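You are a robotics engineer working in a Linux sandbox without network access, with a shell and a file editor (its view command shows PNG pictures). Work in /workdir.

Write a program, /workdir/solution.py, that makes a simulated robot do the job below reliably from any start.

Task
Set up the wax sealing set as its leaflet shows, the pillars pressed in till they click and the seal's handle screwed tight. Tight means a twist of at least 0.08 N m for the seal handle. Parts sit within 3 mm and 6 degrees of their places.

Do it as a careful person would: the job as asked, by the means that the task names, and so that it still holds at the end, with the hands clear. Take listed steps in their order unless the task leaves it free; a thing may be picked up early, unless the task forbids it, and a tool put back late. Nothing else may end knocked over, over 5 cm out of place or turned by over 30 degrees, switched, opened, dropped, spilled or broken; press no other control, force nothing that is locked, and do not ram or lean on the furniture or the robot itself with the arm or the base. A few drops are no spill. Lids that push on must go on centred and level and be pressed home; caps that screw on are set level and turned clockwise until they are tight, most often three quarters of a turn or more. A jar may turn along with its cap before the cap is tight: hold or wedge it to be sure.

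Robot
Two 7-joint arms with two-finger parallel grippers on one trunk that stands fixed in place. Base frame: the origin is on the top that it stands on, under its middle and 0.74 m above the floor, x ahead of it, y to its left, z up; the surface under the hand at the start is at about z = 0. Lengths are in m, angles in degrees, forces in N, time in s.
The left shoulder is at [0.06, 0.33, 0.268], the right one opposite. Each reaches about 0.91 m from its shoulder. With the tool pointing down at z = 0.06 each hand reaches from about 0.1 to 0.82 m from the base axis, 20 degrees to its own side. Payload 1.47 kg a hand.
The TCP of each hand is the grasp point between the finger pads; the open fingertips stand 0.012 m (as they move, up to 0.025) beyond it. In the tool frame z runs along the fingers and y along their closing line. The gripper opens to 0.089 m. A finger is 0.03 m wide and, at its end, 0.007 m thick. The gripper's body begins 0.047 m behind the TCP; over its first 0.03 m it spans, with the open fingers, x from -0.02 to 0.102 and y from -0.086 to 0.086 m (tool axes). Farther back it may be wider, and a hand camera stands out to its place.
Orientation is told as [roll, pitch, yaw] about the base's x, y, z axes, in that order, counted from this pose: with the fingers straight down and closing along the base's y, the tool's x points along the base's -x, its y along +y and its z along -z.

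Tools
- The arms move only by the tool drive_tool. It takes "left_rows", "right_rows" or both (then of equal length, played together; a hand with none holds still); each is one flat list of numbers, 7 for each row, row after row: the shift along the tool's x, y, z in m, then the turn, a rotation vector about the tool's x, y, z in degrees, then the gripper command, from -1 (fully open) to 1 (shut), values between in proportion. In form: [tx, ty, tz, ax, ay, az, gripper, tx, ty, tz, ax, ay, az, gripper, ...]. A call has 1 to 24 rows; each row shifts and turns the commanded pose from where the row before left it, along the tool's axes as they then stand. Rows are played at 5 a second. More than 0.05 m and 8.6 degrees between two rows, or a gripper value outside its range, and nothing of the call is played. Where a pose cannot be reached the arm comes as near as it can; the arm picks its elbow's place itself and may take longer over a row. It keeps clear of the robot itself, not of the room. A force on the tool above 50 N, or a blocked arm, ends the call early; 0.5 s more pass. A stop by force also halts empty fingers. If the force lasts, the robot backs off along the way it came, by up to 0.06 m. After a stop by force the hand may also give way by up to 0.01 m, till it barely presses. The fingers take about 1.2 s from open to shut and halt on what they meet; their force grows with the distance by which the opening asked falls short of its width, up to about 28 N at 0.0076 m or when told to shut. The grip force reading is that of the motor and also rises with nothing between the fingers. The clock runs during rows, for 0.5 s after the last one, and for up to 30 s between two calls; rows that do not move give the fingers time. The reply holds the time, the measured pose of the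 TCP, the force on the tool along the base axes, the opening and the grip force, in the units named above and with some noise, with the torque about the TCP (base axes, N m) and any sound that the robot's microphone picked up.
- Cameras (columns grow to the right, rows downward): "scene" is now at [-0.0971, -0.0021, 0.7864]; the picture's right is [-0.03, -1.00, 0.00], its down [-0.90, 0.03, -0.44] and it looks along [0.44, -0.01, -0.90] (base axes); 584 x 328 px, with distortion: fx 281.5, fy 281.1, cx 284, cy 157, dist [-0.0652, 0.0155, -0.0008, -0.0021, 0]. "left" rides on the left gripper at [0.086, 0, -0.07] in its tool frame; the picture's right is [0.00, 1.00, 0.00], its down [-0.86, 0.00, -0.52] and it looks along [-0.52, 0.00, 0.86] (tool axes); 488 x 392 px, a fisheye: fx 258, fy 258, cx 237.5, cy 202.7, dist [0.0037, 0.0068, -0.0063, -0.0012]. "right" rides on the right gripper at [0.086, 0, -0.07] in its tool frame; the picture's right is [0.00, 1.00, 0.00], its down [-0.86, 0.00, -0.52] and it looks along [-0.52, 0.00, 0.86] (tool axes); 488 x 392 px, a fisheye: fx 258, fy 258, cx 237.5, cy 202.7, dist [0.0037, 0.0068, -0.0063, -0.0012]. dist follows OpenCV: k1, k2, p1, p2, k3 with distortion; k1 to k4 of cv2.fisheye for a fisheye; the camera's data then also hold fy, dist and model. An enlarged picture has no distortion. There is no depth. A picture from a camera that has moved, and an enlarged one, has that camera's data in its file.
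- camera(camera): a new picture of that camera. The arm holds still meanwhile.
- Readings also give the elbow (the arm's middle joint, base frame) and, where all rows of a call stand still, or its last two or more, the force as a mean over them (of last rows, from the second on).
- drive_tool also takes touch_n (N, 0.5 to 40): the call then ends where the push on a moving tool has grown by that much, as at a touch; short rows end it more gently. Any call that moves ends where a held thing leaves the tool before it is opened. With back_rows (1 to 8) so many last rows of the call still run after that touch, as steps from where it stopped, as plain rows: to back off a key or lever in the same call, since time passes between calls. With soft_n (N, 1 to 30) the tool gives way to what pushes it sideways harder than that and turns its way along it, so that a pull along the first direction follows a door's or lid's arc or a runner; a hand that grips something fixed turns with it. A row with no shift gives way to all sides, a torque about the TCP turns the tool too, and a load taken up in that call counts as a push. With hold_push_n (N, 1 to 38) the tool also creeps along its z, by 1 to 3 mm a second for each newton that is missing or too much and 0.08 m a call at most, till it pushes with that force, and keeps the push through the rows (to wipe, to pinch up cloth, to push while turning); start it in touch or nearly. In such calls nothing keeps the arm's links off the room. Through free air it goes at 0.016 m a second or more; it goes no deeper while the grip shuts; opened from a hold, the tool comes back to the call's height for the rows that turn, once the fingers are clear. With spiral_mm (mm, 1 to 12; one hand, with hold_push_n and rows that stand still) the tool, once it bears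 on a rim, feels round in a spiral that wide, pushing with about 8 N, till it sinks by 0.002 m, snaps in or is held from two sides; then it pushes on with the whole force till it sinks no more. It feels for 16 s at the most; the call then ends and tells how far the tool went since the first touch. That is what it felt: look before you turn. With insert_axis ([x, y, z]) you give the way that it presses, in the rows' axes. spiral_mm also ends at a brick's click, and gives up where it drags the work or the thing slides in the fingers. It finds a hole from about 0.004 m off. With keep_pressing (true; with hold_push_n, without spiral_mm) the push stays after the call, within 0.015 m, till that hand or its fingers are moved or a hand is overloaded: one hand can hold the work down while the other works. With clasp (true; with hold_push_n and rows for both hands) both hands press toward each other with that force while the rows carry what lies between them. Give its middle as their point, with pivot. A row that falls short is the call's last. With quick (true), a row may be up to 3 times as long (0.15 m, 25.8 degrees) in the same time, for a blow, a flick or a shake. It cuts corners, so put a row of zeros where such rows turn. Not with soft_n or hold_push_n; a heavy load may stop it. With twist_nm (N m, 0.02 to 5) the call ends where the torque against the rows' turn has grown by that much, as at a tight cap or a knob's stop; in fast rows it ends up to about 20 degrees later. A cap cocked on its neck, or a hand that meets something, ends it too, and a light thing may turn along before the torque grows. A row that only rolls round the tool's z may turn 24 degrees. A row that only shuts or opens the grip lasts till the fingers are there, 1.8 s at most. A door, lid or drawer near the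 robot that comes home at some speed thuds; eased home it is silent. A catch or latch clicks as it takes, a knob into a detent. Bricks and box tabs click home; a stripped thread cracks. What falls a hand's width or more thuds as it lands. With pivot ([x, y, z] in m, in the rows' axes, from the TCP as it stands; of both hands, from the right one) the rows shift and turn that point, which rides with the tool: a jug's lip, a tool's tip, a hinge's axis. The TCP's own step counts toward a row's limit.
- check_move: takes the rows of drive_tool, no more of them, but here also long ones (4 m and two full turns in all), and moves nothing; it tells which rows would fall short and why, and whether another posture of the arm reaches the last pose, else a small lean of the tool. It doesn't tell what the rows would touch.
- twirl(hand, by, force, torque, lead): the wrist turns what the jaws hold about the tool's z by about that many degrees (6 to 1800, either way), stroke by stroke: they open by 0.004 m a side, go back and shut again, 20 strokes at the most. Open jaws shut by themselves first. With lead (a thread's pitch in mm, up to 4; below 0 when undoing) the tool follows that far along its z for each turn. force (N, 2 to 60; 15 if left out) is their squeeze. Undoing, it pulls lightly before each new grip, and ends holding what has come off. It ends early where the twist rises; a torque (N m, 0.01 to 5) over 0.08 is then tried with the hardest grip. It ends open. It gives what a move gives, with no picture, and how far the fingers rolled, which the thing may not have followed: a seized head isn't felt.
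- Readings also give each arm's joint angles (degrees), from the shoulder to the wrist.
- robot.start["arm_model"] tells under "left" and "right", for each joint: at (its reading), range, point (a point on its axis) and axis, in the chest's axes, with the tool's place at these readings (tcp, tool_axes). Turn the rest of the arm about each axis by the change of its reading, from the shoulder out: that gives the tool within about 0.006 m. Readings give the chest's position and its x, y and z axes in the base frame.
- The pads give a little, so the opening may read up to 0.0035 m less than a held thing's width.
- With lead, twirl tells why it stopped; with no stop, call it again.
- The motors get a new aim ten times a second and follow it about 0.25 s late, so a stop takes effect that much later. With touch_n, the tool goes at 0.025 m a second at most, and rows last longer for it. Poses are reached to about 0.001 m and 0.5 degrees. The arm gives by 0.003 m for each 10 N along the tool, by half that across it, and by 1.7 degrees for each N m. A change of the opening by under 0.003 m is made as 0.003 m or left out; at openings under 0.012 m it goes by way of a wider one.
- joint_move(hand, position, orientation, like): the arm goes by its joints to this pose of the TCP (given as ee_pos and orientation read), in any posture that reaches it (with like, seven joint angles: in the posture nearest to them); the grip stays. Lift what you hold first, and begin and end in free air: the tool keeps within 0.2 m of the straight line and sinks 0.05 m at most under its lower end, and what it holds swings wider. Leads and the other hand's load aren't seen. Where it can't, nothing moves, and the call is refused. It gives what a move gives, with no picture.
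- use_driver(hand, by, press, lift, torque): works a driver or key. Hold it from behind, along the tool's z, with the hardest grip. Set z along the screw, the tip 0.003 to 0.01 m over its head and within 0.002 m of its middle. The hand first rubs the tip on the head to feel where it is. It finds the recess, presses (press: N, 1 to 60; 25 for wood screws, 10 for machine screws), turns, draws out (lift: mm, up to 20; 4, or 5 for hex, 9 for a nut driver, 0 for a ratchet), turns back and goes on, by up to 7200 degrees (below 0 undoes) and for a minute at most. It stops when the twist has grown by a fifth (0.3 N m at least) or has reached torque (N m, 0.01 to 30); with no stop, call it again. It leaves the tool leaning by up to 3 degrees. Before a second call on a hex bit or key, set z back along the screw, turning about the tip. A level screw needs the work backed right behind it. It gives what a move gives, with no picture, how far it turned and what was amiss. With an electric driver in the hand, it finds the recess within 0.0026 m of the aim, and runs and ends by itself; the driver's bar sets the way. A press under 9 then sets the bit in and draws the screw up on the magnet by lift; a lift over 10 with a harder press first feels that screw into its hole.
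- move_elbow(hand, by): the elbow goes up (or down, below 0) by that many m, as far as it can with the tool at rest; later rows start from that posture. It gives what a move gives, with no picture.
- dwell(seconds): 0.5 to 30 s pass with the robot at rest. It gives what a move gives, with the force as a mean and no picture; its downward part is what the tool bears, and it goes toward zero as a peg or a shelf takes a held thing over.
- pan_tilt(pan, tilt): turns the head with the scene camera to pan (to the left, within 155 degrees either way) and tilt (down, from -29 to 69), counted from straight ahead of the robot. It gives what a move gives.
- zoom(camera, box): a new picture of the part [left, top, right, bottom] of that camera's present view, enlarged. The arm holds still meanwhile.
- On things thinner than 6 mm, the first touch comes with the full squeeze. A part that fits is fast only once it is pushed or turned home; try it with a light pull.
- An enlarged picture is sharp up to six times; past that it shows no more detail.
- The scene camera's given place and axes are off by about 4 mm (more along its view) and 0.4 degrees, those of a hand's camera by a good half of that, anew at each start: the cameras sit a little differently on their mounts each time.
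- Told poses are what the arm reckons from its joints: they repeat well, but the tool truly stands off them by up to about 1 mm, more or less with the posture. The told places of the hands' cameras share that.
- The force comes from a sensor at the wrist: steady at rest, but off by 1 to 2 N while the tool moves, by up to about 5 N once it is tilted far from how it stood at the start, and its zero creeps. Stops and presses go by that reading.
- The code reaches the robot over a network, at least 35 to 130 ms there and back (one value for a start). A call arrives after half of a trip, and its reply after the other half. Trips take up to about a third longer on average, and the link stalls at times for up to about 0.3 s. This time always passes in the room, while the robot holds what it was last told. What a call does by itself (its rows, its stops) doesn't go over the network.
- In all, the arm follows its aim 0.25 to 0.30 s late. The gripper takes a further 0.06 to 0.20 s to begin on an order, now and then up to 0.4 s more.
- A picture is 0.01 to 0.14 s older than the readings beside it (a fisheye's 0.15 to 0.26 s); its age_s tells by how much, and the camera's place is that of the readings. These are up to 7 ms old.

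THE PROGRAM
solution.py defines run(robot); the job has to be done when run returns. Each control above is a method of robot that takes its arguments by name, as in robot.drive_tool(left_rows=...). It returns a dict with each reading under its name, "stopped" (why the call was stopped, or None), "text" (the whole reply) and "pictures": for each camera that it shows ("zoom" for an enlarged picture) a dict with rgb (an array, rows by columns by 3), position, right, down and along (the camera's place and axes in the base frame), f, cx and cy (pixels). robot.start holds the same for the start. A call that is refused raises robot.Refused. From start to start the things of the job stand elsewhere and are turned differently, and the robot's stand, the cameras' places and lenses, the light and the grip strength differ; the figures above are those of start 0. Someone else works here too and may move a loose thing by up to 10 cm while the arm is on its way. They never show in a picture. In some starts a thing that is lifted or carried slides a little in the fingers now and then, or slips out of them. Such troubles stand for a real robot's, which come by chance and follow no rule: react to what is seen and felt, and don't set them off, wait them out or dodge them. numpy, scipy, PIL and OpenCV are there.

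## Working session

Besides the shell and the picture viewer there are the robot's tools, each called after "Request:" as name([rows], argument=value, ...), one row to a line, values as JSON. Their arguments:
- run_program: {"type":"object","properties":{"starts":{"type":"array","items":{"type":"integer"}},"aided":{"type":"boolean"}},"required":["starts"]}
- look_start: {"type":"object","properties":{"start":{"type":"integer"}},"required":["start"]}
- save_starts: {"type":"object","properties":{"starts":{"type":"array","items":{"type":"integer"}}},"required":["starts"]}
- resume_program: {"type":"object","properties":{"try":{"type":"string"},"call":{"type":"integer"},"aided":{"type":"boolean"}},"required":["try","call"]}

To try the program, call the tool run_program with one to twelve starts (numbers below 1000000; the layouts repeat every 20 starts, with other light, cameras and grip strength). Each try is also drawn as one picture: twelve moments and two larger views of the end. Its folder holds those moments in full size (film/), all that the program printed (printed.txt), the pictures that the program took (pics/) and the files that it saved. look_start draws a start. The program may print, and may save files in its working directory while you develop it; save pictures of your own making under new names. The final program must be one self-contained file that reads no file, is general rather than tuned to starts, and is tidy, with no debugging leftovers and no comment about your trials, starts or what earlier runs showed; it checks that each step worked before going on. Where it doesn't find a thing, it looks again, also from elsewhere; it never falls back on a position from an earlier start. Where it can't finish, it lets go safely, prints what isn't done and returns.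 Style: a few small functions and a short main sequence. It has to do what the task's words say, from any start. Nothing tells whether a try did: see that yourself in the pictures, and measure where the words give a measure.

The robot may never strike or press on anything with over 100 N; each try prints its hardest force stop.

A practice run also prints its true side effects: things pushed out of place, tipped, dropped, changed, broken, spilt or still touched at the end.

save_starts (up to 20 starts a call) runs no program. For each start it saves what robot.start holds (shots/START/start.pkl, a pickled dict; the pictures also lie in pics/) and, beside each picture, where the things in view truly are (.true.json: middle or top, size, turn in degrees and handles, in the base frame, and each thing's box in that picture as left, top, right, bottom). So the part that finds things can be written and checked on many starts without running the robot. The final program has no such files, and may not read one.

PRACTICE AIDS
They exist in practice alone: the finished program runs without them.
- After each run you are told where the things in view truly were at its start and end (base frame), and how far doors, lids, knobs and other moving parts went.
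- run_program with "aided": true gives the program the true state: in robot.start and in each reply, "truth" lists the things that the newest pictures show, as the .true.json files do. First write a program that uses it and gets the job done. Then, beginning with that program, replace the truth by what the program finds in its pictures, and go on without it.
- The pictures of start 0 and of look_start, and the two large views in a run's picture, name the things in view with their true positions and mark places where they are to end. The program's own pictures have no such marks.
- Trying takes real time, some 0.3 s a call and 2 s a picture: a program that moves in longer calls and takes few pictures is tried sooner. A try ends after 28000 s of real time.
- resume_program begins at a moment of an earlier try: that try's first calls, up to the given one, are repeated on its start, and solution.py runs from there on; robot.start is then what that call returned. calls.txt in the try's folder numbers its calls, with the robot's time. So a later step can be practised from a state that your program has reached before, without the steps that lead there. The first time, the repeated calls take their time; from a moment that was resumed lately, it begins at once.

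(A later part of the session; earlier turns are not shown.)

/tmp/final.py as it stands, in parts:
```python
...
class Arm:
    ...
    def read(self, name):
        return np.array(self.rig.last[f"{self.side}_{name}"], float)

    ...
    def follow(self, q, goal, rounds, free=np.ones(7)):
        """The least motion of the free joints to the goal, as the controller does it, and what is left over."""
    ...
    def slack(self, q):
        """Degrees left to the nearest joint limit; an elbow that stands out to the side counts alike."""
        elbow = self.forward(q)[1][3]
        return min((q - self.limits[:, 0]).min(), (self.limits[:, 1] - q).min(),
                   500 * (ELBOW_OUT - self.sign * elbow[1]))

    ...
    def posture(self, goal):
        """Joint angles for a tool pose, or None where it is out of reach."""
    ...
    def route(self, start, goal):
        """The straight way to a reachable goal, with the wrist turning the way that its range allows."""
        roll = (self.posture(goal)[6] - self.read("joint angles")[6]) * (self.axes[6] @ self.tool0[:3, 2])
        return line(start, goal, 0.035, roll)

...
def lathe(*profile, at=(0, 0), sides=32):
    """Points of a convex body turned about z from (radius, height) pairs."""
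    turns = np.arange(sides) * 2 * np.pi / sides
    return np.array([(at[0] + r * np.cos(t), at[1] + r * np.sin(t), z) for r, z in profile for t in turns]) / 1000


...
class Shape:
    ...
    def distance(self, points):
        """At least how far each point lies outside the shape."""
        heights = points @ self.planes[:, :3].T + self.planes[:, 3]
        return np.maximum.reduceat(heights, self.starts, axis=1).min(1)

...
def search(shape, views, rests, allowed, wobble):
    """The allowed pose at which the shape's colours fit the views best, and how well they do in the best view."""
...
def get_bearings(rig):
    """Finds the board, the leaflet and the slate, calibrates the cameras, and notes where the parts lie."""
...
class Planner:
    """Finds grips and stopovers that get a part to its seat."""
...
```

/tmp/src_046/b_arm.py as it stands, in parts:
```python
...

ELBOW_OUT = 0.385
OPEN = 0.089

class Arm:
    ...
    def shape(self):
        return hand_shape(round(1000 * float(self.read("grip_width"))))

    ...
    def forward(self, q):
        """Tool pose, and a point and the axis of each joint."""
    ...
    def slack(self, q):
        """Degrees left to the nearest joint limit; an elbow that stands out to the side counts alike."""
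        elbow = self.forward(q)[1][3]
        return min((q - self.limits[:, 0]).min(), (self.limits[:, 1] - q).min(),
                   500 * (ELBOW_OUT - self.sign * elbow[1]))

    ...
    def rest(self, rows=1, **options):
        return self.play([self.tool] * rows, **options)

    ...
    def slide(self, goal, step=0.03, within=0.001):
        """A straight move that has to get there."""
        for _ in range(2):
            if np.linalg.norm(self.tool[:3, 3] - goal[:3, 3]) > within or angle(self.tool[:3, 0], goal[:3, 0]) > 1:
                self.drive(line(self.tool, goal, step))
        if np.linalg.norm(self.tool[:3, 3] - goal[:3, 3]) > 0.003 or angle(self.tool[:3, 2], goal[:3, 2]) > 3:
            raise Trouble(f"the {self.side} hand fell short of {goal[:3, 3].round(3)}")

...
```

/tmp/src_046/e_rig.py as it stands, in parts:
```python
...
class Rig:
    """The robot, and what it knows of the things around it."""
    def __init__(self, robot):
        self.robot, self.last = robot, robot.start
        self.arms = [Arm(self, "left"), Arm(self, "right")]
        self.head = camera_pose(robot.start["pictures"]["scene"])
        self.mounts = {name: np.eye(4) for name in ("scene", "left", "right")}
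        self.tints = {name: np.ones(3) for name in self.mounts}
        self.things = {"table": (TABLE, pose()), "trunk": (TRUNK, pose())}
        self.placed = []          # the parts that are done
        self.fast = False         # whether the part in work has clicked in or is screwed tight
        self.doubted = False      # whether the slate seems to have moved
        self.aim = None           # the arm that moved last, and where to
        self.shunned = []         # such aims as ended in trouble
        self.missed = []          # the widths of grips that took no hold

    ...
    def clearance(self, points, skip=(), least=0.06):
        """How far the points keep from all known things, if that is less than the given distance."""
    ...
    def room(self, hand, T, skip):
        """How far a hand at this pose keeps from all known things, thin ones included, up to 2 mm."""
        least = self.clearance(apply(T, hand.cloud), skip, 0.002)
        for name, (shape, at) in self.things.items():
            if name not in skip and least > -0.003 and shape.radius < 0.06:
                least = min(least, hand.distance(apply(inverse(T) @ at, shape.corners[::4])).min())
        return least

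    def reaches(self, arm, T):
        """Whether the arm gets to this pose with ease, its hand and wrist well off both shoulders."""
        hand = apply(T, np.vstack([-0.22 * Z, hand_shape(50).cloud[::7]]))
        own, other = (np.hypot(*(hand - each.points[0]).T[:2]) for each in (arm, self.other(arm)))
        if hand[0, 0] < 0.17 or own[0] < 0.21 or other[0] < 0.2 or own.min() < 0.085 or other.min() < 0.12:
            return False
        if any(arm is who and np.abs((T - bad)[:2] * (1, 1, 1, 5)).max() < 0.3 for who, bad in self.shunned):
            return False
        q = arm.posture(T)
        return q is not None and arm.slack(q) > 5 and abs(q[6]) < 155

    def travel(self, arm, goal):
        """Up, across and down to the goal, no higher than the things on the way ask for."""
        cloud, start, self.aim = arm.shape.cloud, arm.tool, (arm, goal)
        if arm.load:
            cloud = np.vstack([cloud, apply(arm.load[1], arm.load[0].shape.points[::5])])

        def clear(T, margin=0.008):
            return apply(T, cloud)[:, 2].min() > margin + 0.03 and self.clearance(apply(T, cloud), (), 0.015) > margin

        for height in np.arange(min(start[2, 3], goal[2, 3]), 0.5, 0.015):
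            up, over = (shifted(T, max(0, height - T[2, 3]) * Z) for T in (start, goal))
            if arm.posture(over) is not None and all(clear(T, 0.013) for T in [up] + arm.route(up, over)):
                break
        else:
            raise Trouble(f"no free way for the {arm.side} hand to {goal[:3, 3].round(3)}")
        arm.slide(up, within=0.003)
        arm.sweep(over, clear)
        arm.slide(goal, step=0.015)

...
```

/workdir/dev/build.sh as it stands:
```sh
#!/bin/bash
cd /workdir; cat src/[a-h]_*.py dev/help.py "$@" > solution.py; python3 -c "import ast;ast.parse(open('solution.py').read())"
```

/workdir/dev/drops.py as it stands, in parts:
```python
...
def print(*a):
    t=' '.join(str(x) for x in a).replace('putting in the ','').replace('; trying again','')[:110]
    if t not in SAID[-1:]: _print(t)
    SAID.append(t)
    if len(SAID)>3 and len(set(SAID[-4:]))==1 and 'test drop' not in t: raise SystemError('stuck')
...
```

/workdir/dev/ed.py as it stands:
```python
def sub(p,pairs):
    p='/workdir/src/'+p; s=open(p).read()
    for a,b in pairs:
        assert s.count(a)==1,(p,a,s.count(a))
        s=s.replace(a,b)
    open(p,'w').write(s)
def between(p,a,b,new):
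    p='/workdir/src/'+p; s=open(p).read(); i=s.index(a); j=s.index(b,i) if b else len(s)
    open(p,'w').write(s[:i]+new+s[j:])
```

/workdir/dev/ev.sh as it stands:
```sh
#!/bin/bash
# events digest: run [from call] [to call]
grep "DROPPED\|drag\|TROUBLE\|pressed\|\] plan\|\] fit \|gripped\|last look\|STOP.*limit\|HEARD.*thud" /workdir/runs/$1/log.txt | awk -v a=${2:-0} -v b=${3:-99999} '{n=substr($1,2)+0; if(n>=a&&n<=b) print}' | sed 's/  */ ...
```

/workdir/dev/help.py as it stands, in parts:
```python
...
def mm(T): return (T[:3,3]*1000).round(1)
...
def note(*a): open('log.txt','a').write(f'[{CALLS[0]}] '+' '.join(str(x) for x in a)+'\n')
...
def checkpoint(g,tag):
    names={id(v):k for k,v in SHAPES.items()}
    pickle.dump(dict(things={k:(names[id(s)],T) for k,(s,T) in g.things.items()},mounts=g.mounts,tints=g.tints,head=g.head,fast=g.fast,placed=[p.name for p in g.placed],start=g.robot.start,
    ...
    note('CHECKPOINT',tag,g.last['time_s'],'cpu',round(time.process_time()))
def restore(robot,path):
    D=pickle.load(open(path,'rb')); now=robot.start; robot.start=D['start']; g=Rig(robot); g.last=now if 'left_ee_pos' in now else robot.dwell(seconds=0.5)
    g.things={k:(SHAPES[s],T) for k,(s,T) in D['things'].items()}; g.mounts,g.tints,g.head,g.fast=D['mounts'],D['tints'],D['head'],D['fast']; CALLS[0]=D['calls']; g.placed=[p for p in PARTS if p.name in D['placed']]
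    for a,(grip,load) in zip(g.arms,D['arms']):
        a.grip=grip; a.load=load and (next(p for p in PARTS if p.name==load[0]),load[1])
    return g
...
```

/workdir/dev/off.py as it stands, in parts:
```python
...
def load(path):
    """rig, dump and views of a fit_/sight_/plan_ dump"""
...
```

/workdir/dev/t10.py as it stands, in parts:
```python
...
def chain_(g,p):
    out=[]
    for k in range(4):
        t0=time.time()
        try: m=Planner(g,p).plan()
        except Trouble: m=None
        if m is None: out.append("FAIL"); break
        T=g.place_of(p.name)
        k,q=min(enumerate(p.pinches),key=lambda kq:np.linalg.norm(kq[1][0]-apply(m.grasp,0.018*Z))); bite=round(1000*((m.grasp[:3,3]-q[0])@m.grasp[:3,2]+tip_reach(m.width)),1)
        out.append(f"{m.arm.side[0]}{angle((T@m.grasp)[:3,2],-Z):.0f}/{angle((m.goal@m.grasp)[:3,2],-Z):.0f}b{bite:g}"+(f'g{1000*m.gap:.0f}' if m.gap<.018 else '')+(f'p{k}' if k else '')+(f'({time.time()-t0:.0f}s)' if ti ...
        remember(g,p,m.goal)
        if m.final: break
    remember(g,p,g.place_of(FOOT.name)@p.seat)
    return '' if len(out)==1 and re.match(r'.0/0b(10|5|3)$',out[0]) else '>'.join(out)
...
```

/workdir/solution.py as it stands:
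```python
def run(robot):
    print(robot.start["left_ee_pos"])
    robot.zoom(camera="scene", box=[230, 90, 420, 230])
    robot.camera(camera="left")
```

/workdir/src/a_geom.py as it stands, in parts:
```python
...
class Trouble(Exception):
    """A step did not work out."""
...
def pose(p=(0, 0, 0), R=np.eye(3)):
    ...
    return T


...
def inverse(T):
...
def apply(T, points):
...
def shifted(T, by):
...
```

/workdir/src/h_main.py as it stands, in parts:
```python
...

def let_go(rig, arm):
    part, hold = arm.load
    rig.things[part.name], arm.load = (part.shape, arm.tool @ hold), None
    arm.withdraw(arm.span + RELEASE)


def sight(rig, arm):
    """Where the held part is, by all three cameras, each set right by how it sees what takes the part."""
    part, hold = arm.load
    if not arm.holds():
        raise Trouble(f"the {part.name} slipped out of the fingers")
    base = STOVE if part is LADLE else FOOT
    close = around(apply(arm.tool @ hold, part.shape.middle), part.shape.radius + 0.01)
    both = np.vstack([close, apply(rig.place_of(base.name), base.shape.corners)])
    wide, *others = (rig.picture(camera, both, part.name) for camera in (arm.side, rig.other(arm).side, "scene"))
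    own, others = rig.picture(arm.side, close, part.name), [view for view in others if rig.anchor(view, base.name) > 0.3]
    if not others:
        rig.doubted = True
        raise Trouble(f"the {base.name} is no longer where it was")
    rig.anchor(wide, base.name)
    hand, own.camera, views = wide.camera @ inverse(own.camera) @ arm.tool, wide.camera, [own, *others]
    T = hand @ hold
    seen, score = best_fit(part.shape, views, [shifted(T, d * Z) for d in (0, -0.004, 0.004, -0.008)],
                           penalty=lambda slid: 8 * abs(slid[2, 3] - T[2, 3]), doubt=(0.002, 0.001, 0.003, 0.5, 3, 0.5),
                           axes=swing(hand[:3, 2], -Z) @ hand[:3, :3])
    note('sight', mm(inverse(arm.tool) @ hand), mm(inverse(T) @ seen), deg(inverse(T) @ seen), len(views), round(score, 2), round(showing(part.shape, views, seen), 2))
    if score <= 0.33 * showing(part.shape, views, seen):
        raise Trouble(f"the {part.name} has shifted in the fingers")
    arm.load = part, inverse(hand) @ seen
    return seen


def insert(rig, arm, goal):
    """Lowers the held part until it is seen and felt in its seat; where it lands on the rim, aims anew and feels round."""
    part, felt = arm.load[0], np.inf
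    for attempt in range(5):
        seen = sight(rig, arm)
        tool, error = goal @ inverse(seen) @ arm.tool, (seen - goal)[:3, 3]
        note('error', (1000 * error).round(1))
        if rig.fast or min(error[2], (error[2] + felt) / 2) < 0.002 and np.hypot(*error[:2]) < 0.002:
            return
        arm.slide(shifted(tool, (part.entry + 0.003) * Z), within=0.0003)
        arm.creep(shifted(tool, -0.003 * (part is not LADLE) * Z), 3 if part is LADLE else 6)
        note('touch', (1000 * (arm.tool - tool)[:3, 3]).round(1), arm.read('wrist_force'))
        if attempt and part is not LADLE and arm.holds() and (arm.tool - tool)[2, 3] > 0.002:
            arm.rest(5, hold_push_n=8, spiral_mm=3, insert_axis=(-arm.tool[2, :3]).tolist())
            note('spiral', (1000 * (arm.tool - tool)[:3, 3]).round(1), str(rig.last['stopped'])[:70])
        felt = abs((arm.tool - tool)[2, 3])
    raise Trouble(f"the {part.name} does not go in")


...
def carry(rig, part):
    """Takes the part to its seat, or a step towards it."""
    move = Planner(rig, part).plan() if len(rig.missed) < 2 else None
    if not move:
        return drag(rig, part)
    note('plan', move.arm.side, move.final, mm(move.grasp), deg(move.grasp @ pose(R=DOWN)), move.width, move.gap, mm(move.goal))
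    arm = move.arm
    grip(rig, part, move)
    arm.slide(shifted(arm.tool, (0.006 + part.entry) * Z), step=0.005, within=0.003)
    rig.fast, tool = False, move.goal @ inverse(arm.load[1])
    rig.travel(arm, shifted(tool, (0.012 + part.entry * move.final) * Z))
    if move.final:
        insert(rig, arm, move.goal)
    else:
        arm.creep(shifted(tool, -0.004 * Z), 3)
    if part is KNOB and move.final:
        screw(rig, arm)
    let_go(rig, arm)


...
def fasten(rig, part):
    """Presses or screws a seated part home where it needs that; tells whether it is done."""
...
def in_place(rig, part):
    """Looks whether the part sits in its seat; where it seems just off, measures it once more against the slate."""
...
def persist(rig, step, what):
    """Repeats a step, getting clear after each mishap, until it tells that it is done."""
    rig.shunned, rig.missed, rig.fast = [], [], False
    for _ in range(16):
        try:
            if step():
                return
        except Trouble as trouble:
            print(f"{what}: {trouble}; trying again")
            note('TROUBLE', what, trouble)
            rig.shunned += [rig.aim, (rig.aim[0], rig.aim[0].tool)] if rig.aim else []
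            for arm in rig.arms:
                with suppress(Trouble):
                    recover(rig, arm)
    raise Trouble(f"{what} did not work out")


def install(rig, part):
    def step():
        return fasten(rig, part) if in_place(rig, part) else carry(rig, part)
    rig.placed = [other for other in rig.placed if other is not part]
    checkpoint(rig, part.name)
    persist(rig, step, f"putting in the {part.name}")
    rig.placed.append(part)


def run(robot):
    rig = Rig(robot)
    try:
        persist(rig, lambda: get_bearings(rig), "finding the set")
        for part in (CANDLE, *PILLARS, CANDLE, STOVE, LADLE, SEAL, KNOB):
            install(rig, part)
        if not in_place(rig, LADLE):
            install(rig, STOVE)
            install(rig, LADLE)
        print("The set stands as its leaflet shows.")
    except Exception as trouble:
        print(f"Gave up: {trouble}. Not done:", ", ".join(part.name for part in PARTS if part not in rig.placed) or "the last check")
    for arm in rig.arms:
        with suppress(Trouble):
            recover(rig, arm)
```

```bash
cd /workdir && dev/build.sh dev/none.py; n=$(grep "blocked" runs/046_start43/log.txt | head -1 | sed 's/^\[\([0-9]*\).*/\1/'); echo $n; awk -v n=$n '$1>=n-5 && $1<=n+3' runs/046_start43/trace.txt | grep -v "^  " | cut -c1-170; dev/ev.sh 046_start43 $((n-40)) $((n+5)); grep bearings runs/046_start43/log.txt | cut -c1-260; echo; dev/ev.sh 046_start49 | awk '/pillar 3/{f=1} /stove/{f=0} f' | cut -c1-120; python3 - <<'E'
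import glob,re,collections
st=collections.defaultdict(list)
for f in sorted(glob.glob('/workdir/runs/0[34][0689]_start*/log.txt')):
    if int(f.split('/')[3][:3]) not in (38,39,40,46): continue
    part=None; first=True
    for l in open(f):
        if 'CHECKPOINT' in l: part=re.search(r'CHECKPOINT (\D+)',l)[1].strip()
        if '] plan' in l: first=True
        m=re.match(r'\[\d+\] touch \[(.*?)\]',l)
        if m and first: first=False; st[part].append((float(m[1].split()[2]),f.split('/')[3]))
for k,v in st.items(): print(k,len(v),[(a,b[4:]) for a,b in v if a>2])
E
```

```text
402
397 drive_tool right n=3 [0.2611, -0.3356, 0.0589] [-0.3, -44.6, 91.0] q=[-31.4, -8.9, -5.2, 164.9, 38.9, 61.0, 22.0] w=0.03 F=[-1.1, 0.1, 0.6]  []
398 drive_tool right n=15 [0.2615, -0.3144, 0.0377] [-1.0, -45.1, 91.6] q=[-28.3, -4.8, -3.2, 166.6, 46.2, 56.1, 17.7] w=0.03 F=[-0.8, 0.1, 0.4]  []
399 drive_tool right n=1 [0.2614, -0.3144, 0.0377] [-1.0, -45.1, 91.6] q=[-28.3, -4.8, -3.2, 166.6, 46.2, 56.1, 17.7] w=0.0116 F=[-0.8, 0.0, 0.5]  []
400 drive_tool right n=5 [0.2612, -0.3145, 0.0495] [-1.0, -45.1, 91.6] q=[-28.7, -8.2, -3.4, 167.1, 44.2, 58.3, 20.3] w=0.0116 F=[-0.7, 0.0, 0.1]  []
401 drive_tool right n=5 [0.2615, -0.3147, 0.11] [-1.0, -45.1, 91.6] q=[-31.0, -23.7, -4.2, 166.8, 36.4, 70.5, 31.3] w=0.0116 F=[-0.5, 0.0, 0.0]  []
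402 drive_tool right n=24 [0.2573, -0.1719, 0.1093] [-44.8, 4.2, -177.2] q=[49.8, -72.4, -87.3, 181.2, -47.2, 41.5, 23.0] w=0.0116 F=[-0.6, 0.1, 0.3]  []
404 drive_tool right n=24 [0.2564, -0.1722, 0.1001] [-44.6, 3.8, -177.3] q=[51.1, -71.5, -91.3, 181.0, -51.2, 40.6, 23.8] w=0.0116 F=[-0.9, 0.0, 0.2]  []
405 drive_tool right n=1 [0.256, -0.1718, 0.1002] [-44.7, 3.7, -177.3] q=[51.1, -71.5, -91.3, 181.1, -51.1, 40.5, 23.8] w=0.0209 F=[-0.7, 0.3, 0.6]  []
[365] fit pillar 3 [252.7 -19.4 83.1] 180.0 0.77
[365] plantime 53
[365] plan left False [-23.7 0. 10.6] [-166.3 0. 68.9] 0.012 0.018 [260.7 -261.5 14.1]
[369] last look [0.2 -0.2 -0.] 0.82 1.0
[372] gripped [0.2756, -0.0226, 0.073] w 0.012 F [-1.0, 0.3, 0.5]
[389] fit pillar 3 [261.6 -323.8 14.5] 90.0 0.72
[389] plan right True [-23.7 0. 51.4] [-68.9 0. 166.3] 0.012 0.018 [253. -19.1 22.]
[396] last look [0. 0. 1.5] 0.79 1.0
[399] gripped [0.2614, -0.3144, 0.0377] w 0.0116 F [-0.8, 0.0, 0.5]
[402] TROUBLE pillar 3 the right hand was stopped: stopped in row 14 (right hand): the arm was blocked (forearm on something outside); 
[40] bearings {'table': (0, 0, 0, 0), 'trunk': (0, 0, 0, 0), 'board': (245, -23, 0, -90), 'holders': (245, -23, 0, -90), 'leaflet': (411, -112, 0, -87), 'wall': (0, -25, 0, 0), 'slate foot': (272, -22, 8, -92), 'stove plate': (203, 211, 17, -91), 'tea light': 

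[221] fit pillar 3 [282.2 58.1 64.5] 126.5 0.0
[233] fit pillar 3 [413.9 29.4 5.2] 90.0 0.72
[233] plan left True [-23.7 0. 51.4] [0. -45. 0.] 0.012 0.018 [313.9 -155.9 22.]
[237] last look [0. 0.3 -1.7] 0.64 1.0
[241] gripped [0.4007, 0.0772, 0.0291] w 0.012 F [-0.2, 0.3, 0.2]
[265] fit pillar 3 [314.2 -155.2 20.7] 0.0 0.66
[291] pressed 21 [-2.3 3.7 43.5] [-0.1 0.2 0.3] False
[292] TROUBLE pillar 3 pillar 3 does not click with this end down
[301] fit pillar 3 [314.1 -156.3 82.9] 180.0 0.8
[301] plantime 53
[301] plan right False [0. 23.7 3.6] [-100.8 -100.8 -41.8] 0.012 0.018 [289.2 -356.8 13.9]
[306] last look [0.1 0. -0.] 0.87 1.0
[309] gripped [0.3327, -0.1709, 0.0789] w 0.012 F [-0.3, 0.4, 0.3]
[333] fit pillar 3 [292.7 -359.3 10.9] 67.5 0.78
[333] plan right True [-12.3 0. 54.3] [-46.6 0. 173.9] 0.012 0.018 [313.9 -155.9 22.]
[338] last look [0. -0.3 0.1] 0.83 1.0
[341] gripped [0.3241, -0.3161, 0.0527] w 0.0296 F [-0.7, 0.3, 1.1]
[342] TROUBLE pillar 3 the fingers missed the pillar 3
[352] fit pillar 3 [292.7 -359.2 11.] 67.6 0.73
[352] plan right True [-11.9 -3.2 54.3] [3.9 -29.8 14.7] 0.012 0.018 [313.9 -155.9 22.]
[358] last look [0.1 -0.3 0.2] 0.78 1.0
[360] gripped [0.3253, -0.3202, 0.048] w 0.03 F [-0.5, 0.4, 0.9]
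[361] TROUBLE pillar 3 the fingers missed the pillar 3
[371] fit pillar 3 [292.9 -359.2 10.7] 67.5 0.76
[371] drag right [313.7 -324.4 63.6] [-22. 12. 0.] 0.011708894089583276
[379] dragged 676.0 z [0.2927, -0.3121, 0.0481] w 0.0 F [0.7, 0.6, 2.8]
[396] fit pillar 3 [300.1 -367.8 30.3] 64.0 0.29
[403] fit pillar 3 [307.6 -374.3 14.2] 89.7 0.78
[414] fit pillar 3 [355. -334.5 13.9] 89.8 0.78
[414] plan right False [-20. 0. 44.] [-127.3 0. 127.3] 0.012 0.018 [199.6 -86.7 13.9]
[417] last look [-0. 0. 0.] 0.76 1.0
[421] gripped [0.3403, -0.3465, 0.0343] w 0.012 F [-0.1, 0.4, 0.1]
[436] fit pillar 3 [200.5 -87.7 15.9] 90.6 0.68
[436] plan left True [-23.7 0. 51.4] [0. -45. 0.] 0.012 0.018 [313.9 -155.9 22.]
[440] last look [0. 0.5 -0.4] 0.65 1.0
[443] gripped [0.2263, -0.0436, 0.0375] w 0.012 F [-0.2, -0.6, -0.2]
[468] fit pillar 3 [314.4 -155.8 22.5] 0.0 0.64
[484] pressed 12 [-1.5 2.9 23.7] [-1. -0.1 1.5] True
[492] fit pillar 4 [303.8 101.5 16.1] 0.0 0.75
[492] plan left True [0. 0. 59.] [0. 0. -45.] 0.012 0.018 [279. -140.8 22.]
[496] last look [-0.5 0.4 -0.] 0.77 1.0
[500] gripped [0.3033, 0.1006, 0.0753] w 0.012 F [-0.5, -0.6, -0.1]
[503] TROUBLE pillar 4 the left hand was stopped: stopped in row 7 (left hand): the held thing left the tool; the comman
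[512] fit pillar 4 [307.2 -19.4 27.7] 89.7 0.67
[517] fit pillar 4 [298.9 42.2 28.2] 90.1 0.59
[517] plan right True [-14.5 0. 50.7] [0. -45. 0.] 0.012 0.018 [279. -140.8 22.]
[525] last look [-0. -0.3 0.9] 0.69 1.0
[528] gripped [0.3074, -0.0152, 0.05] w 0.03 F [-0.9, 0.5, 0.6]
[529] TROUBLE pillar 4 the fingers missed the pillar 4
[538] fit pillar 4 [307. -20.2 28.4] 89.8 0.68
[538] plan left True [-14. 3.8 50.7] [-5.9 -44.7 -14.2] 0.012 0.018 [279. -140.8 22.]
[548] last look [0. 0.2 -1.5] 0.72 1.0
[552] gripped [0.3161, -0.0097, 0.048] w 0.012 F [8.4, 0.2, 3.1]
[585] fit pillar 4 [276.2 -140.5 23.3] 0.0 0.63
[591] fit slate foot [294.1 -146.2 7.8] 0.0 0.65
[596] fit pillar 4 [276. -140.5 22.] 0.0 0.58
[610] pressed 9 [-1.1 0.8 18.5] [-0.5 0.2 1.6] True
[616] fit tea light [281. -178.1 23.9] 0.0 0.93
tea light 30 [(4.9, 'start40')]
pillar 123 [(5.3, 'start22'), (4.8, 'start22'), (4.1, 'start23'), (5.1, 'start28'), (5.2, 'start29'), (4.9, 'start32'), (4.4, 'start33'), (4.5, 'start21'), (5.3, 'start21'), (5.1, 'start25'), (5.2, 'start26'), (5.3, 'start26'), (5.7, 'start27'), (4.7, 'start31'), (5.0, 'start34'), (4.5, 'start36'), (6.1, 'start36'), (4.7, 'start38'), (4.7, 'start39'), (5.3, 'start39'), (5.3, 'start40'), (5.3, 'start41'), (4.8, 'start41'), (5.1, 'start41'), (4.6, 'start42'), (5.0, 'start44'), (5.3, 'start45'), (5.2, 'start46'), (5.6, 'start46'), (5.0, 'start46'), (5.6, 'start47'), (4.6, 'start47'), (4.9, 'start48'), (5.3, 'start49')]
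stove plate 33 [(6.2, 'start22'), (5.8, 'start28'), (5.3, 'start29'), (6.0, 'start32'), (5.7, 'start26'), (5.7, 'start39'), (6.0, 'start40'), (5.1, 'start46'), (3.8, 'start46'), (7.0, 'start46')]
spoon 31 []
die 32 [(2.8, 'start33'), (3.7, 'start27'), (3.5, 'start35'), (3.0, 'start40')]
handle 30 [(4.6, 'start48')]
```

```bash
cd /workdir && python3 - <<'E'
import sys; sys.path.insert(0,'/workdir/dev')
from off import *
np.set_printoptions(suppress=True,linewidth=200,precision=3)
g,D,vs,part=load('/workdir/runs/046_start43/plan_389.pkl'); a=g.arms[1]; print(a.limits.T, SPOON.radius)
m=S._plan(Planner(g,part)) 
def P(p,o): return pose(p,Rotation.from_euler('xyz',o,degrees=True).as_matrix()@DOWN)
A=P([0.2615, -0.3147, 0.11],[-1.0, -45.1, 91.6]); B=m.goal@m.grasp; B[2,3]=0.11; print(mm(B),B[:3,2],m.arm.side)
g.last=dict(g.last); q=np.array([-31.0, -23.7, -4.2, 166.8, 36.4, 70.5, 31.3]); g.last['right_joint angles']=list(q)
for T in a.route(A,B)[::2]:
    q=a.follow(q,T,8)[0]; b=a.posture(T); w=apply(T,-0.22*Z)
    print(mm(T),q.round(),round(a.slack(q)),None if b is None else b.round(),round(np.hypot(*(w-a.points[0])[:2]),3))
qs=[]
for f in glob.glob('/workdir/runs/0[34][0689]_start*/trace.txt'):
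    if int(f.split('/')[3][:3]) not in (38,39,40,46): continue
    Q=np.array([eval(x) for x in re.findall(r'q=(\[.*?\])',open(f).read())[12:]]); qs.append((f.split('/')[3][4:],Q[:,3].max(),np.abs(Q[:,2]).max(),Q[:,1].min()))
print(sorted(qs,key=lambda x:-x[1])[:14])
E
```

```text
[[-175. -116. -175.   -3. -175.  -95. -175.]
 [ 175.  118.  175.  181.  175.  178.  175.]] 0.05843904944469922
[252.2 -42.8 110. ] [ 0.023  0.707 -0.707] right
[ 261.1 -302.9  110. ] [-29. -26.  -4. 168.  38.  70.  25.] 13 [-33. -26.   0. 168.  39.  71.  24.] 0.239
[ 260.3 -279.2  110. ] [-24. -29.  -3. 171.  41.  68.  13.] 10 [-27. -29.   0. 171.  42.  69.  12.] 0.226
[ 259.5 -255.6  110. ] [-19. -33.  -3. 174.  45.  66.   1.] 7 [-21. -33.   0. 174.  46.  67.  -0.] 0.215
[ 258.7 -231.9  110. ] [-13. -36.  -2. 176.  49.  64. -11.] 5 [-14. -36.   0. 176.  50.  64. -12.] 0.206
[ 257.9 -208.3  110. ] [ -6. -38.  -1. 178.  54.  60. -23.] 3 [ -7. -38.   0. 178.  54.  61. -23.] 0.199
[ 257.1 -184.7  110. ] [  1. -39.   1. 179.  59.  56. -35.] 2 [  2. -40.   0. 179.  59.  56. -35.] 0.195
[ 256.2 -161.   110. ] [  9. -39.   3. 179.  65.  52. -48.] 2 [ -3. -40.  15. 178.  70.  59. -51.] 0.194
[ 255.4 -137.4  110. ] [ 16. -37.   5. 178.  72.  47. -62.] 3 [  6. -38.  15. 178.  76.  53. -64.] 0.196
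[ 254.6 -113.7  110. ] [ 22. -34.   7. 177.  80.  42. -78.] 4 [ 15. -35.  15. 177.  82.  47. -79.] 0.201
[253.8 -90.1 110. ] [ 27. -31.  10. 174.  87.  39. -94.] 7 [  7. -35.  30. 174.  91.  50. -94.] 0.208
[253.  -66.4 110. ] [  30.  -27.   13.  171.   93.   35. -111.] 10 [  13.  -30.   30.  172.   96.   44. -110.] 0.217
[252.2 -42.8 110. ] [  32.  -22.   17.  168.   99.   33. -128.] 13 [  34.  -22.   15.  168.   99.   32. -128.] 0.229
[('start43', np.float64(181.2), np.float64(91.3), np.float64(-80.8)), ('start41', np.float64(177.9), np.float64(56.9), np.float64(-53.1)), ('start37', np.float64(177.1), np.float64(42.5), np.float64(-46.4)), ('start34', np.float64(176.9), np.float64(55.2), np.float64(-61.0)), ('start23', np.float64(176.4), np.float64(47.0), np.float64(-51.9)), ('start49', np.float64(176.3), np.float64(56.8), np.float64(-64.1)), ('start47', np.float64(176.2), np.float64(41.7), np.float64(-55.0)), ('start33', np.float64(175.7), np.float64(45.4), np.float64(-48.1)), ('start27', np.float64(175.2), np.float64(43.6), np.float64(-54.7)), ('start35', np.float64(175.0), np.float64(53.9), np.float64(-57.2)), ('start32', np.float64(174.1), np.float64(57.6), np.float64(-64.8)), ('start31', np.float64(173.6), np.float64(56.5), np.float64(-75.7)), ('start36', np.float64(173.1), np.float64(64.5), np.float64(-46.5)), ('start46', np.float64(173.0), np.float64(56.5), np.float64(-51.8))]
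```

```bash
cd /workdir && python3 - <<'E'
import sys; sys.path.insert(0,'dev')
from ed import *
sub('b_arm.py',[('ELBOW_OUT = 0.385\n','ELBOW_OUT, ELBOW_FOLD = 0.385, 175\n'),
('''        """Degrees left to the nearest joint limit; an elbow that stands out to the side counts alike."""
        elbow = self.forward(q)[1][3]
        return min((q - self.limits[:, 0]).min(), (self.limits[:, 1] - q).min(),
''','''        """Degrees left to the nearest joint limit; an elbow that is folded tight or stands out to the side counts alike."""
        elbow = self.forward(q)[1][3]
        return min((q - self.limits[:, 0]).min(), (self.limits[:, 1] - q).min(), ELBOW_FOLD - q[3],
''')])
sub('e_rig.py',[('''        """How far a hand at this pose keeps from all known things, thin ones included, up to 2 mm."""
''','''        """How far a hand at this pose keeps from all known things, thin ones included, up to 2 mm.
        The spoon in its seat tips easily and gets a wider berth."""
'''),
('''                least = min(least, hand.distance(apply(inverse(T) @ at, shape.corners[::4])).min())
''','''                berth = 0.008 * (shape is SPOON and LADLE in self.placed)
                least = min(least, hand.distance(apply(inverse(T) @ at, shape.corners[::4])).min() - berth)
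'''),
('own[0] < 0.21 or','own[0] < 0.22 or'),
('''        """Up, across and down to the goal, no higher than the things on the way ask for."""
''','''        """Up, across and down to the goal, no higher than the things on the way ask for; wider of them in mid-flight."""
'''),
('''self.clearance(apply(T, cloud), (), 0.015) > margin

''','''self.clearance(apply(T, cloud), (), 0.03) > margin

        def margin(T):
            return 0.013 + min(0.012, *(np.hypot(*(T - end)[:2, 3]) / 4 for end in (start, goal)))

'''),
('def clear(T, margin=0.008):\n            return apply(T, cloud)[:, 2].min() > margin + 0.03 and self.clearance(apply(T, cloud), (), 0.03) > margin\n','def clear(T, by=0.008):\n            return apply(T, cloud)[:, 2].min() > by + 0.03 and self.clearance(apply(T, cloud), (), 0.03) > by\n'),
('all(clear(T, 0.013) for T in','all(clear(T, margin(T)) for T in'),
])
sub('h_main.py',[('''        rig.doubted = True
        raise Trouble(f"the {base.name} is no longer''','''        raise Trouble(f"the {base.name} is no longer'''),
('''< 0.002 and np.hypot(*error[:2]) < 0.002:
            return
''','''< 0.002 and np.hypot(*error[:2]) < 0.005:
            return
        arm.slide(shifted(arm.tool, max(0, part.entry + 0.003 - error[2]) * Z), within=0.002)
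'''),
('''            arm.rest(5, hold_push_n=8''','''            rig.doubted = True
            arm.rest(5, hold_push_n=8'''),
('''def let_go(rig, arm):''','''def lift(rig, arm):
    """Raises a part that was just taken, and draws it out from under whatever overhangs it."""
    part, hold = arm.load
    arm.slide(shifted(arm.tool, (0.006 + part.entry) * Z), step=0.005, within=0.003)
    cloud = apply(arm.tool, np.vstack([apply(hold, part.shape.points[::5]), arm.shape.cloud]))
    column = np.vstack([cloud + rise * Z for rise in np.arange(0, 0.08, 0.006)])
    for way in np.vstack([0 * Z, lathe((12, 0), (25, 0), (40, 0), sides=12)]):
        if rig.clearance(column + way) > 0.002 * bool(way.any()):
            note('lift', (1000 * way).round())
            return arm.slide(shifted(arm.tool, way), step=0.005, within=0.003)


def let_go(rig, arm):'''),
('''    arm.slide(shifted(arm.tool, (0.006 + part.entry) * Z), step=0.005, within=0.003)
    rig.fast, tool''','''    lift(rig, arm)
    rig.fast, tool'''),
('''            note('TROUBLE', what, trouble)
''','''            note('TROUBLE', what, trouble)
            rig.doubted = True
'''),
])
between('h_main.py','def install(rig, part):','    except Exception as trouble:','''def install(rig, part):
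    """Puts a part in and fastens it, once its support is in place; one that was done before only has to be still there."""
    support = {LADLE: STOVE, KNOB: SEAL}.get(part)

    def step():
        if in_place(rig, part):
            return part in rig.placed or fasten(rig, part)
        rig.placed.discard(part)
        if support and not in_place(rig, support):
            return install(rig, support)
        return carry(rig, part)

    checkpoint(rig, part.name)
    persist(rig, step, f"putting in the {part.name}")
    rig.placed.add(part)


def run(robot):
    rig = Rig(robot)
    try:
        persist(rig, lambda: get_bearings(rig), "finding the set")
        for stage in ((CANDLE, *PILLARS), (CANDLE, STOVE, LADLE, SEAL, KNOB), (LADLE, KNOB)):
            for part in stage:
                install(rig, part)
            rig.doubted = True
        print("The set stands as its leaflet shows.")
''')
sub('e_rig.py',[('self.placed = []          #','self.placed = set()       #'),('whether the slate seems to have moved','whether the slate may have moved')])
E
sed -i "s/g.placed=\[p for p in PARTS if p.name in D\['placed'\]\]/g.placed={p for p in PARTS if p.name in D['placed']}/" dev/help.py
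sed -i 's/^    remember(g,p,g.place_of(FOOT.name)@p.seat)$/    remember(g,p,g.place_of(FOOT.name)@p.seat); g.placed.add(p)/' dev/t10.py
dev/build.sh dev/none.py; (timeout 570 python3 dev/t10.py 0 1 2 3 4 5 6 7 8 9 > /tmp/r1.txt 2>&1 & timeout 570 python3 dev/t10.py 10 11 12 13 14 15 16 17 18 19 > /tmp/r2.txt 2>&1; wait); cat /tmp/r1.txt /tmp/r2.txt | cut -c1-220
```

```text
0 sp:r4/7b5 di:l7/7b3 ha:l38/45b7>l0/0b10
1 sp:r8/7b10 di:r38/38b5>l0/0b3 ha:r46/53b3>l0/0b10
2 te:l6/22b5(5s)>l0/0b5 sp:r4/0b5 di:l29/7b3 ha:l7/7b10(2s)>l46/38b5>r0/0b10
3 te:r8/7b3(3s) st:r7/7b7 sp:r4/4b10p3(4s)>r18/23b3 di:l15/15b5>l7/7b3 ha:l38/45b7(4s)>r0/0b10
4 sp:r4/3b10p3(3s)>r4/0b5 di:l8/7b3 ha:l9/22b7(2s)>r38/45b7>r0/0b10
5 st:r15/15b7 sp:r4/3b10p3(3s)>r4/0b5 ha:l38/45b7>l0/0b10
6 st:r7/7b7 sp:r5/7b10 ha:l30/52b7>r0/0b10
7 te:l22/0b5 di:l23/23b5>r0/0b3 ha:l20/53b10>r0/0b10
8 te:l17/0b5 di:l3/23b5>l0/0b3 ha:r15/15b7>l38/45b7>r0/0b10
9 te:l26/38b7(8s)>l0/0b5 sp:r20/37b1.5g10p1(6s) di:l23/23b3g5(3s)>r0/0b3 ha:r32/53b5>r0/0b10
10 te:l15/0b5g10 sp:r4/0b5 ha:l38/45b7>r0/0b10
11 sp:r10/10b10 di:r38/38b5>l0/0b3 ha:r38/45b7>l0/0b10
12 sp:l15/15b10 di:r37/7b3 ha:l46/38b7>r0/0b10
13 pi:l7/7b10 pi:l7/7b10 st:r23/23b7 di:l15/15b5>r7/7b3 ha:r38/45b7g10>r0/0b10
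14 sp:r4/0b5 ha:r47/38b5g10>r0/0b10
15 te:l38/38b7(4s)>l0/0b5 sp:r12/12b5 ha:r46/38b7>l0/0b10
16 te:l16/0b5(2s) st:r15/15b7 sp:r7/7b10g10 di:r38/38b5>l0/0b3 ha:l27/45b10>l0/0b10
17 sp:r4/0b5 di:r7/7b3 ha:l38/53b3g10>r0/0b10
18 te:l21/0b5 sp:r5/0b5g10 ha:l27/60b3>r0/0b10
19 sp:r3/3b7g10p3(4s)>l3/7b5 di:l7/7b3 ha:l33/53b5g10>l0/0b10
```

```bash
cd /workdir && rm -rf /tmp/src_051 && cp -r src /tmp/src_051 && dev/final.sh /tmp/final.py
```

```text
undefined set()
unused {'_', 'run', '__init__'}
unused attrs set()
allowed {'turns'}
near {'turns'}
1407 lines; longest 149 over 125: 13
```

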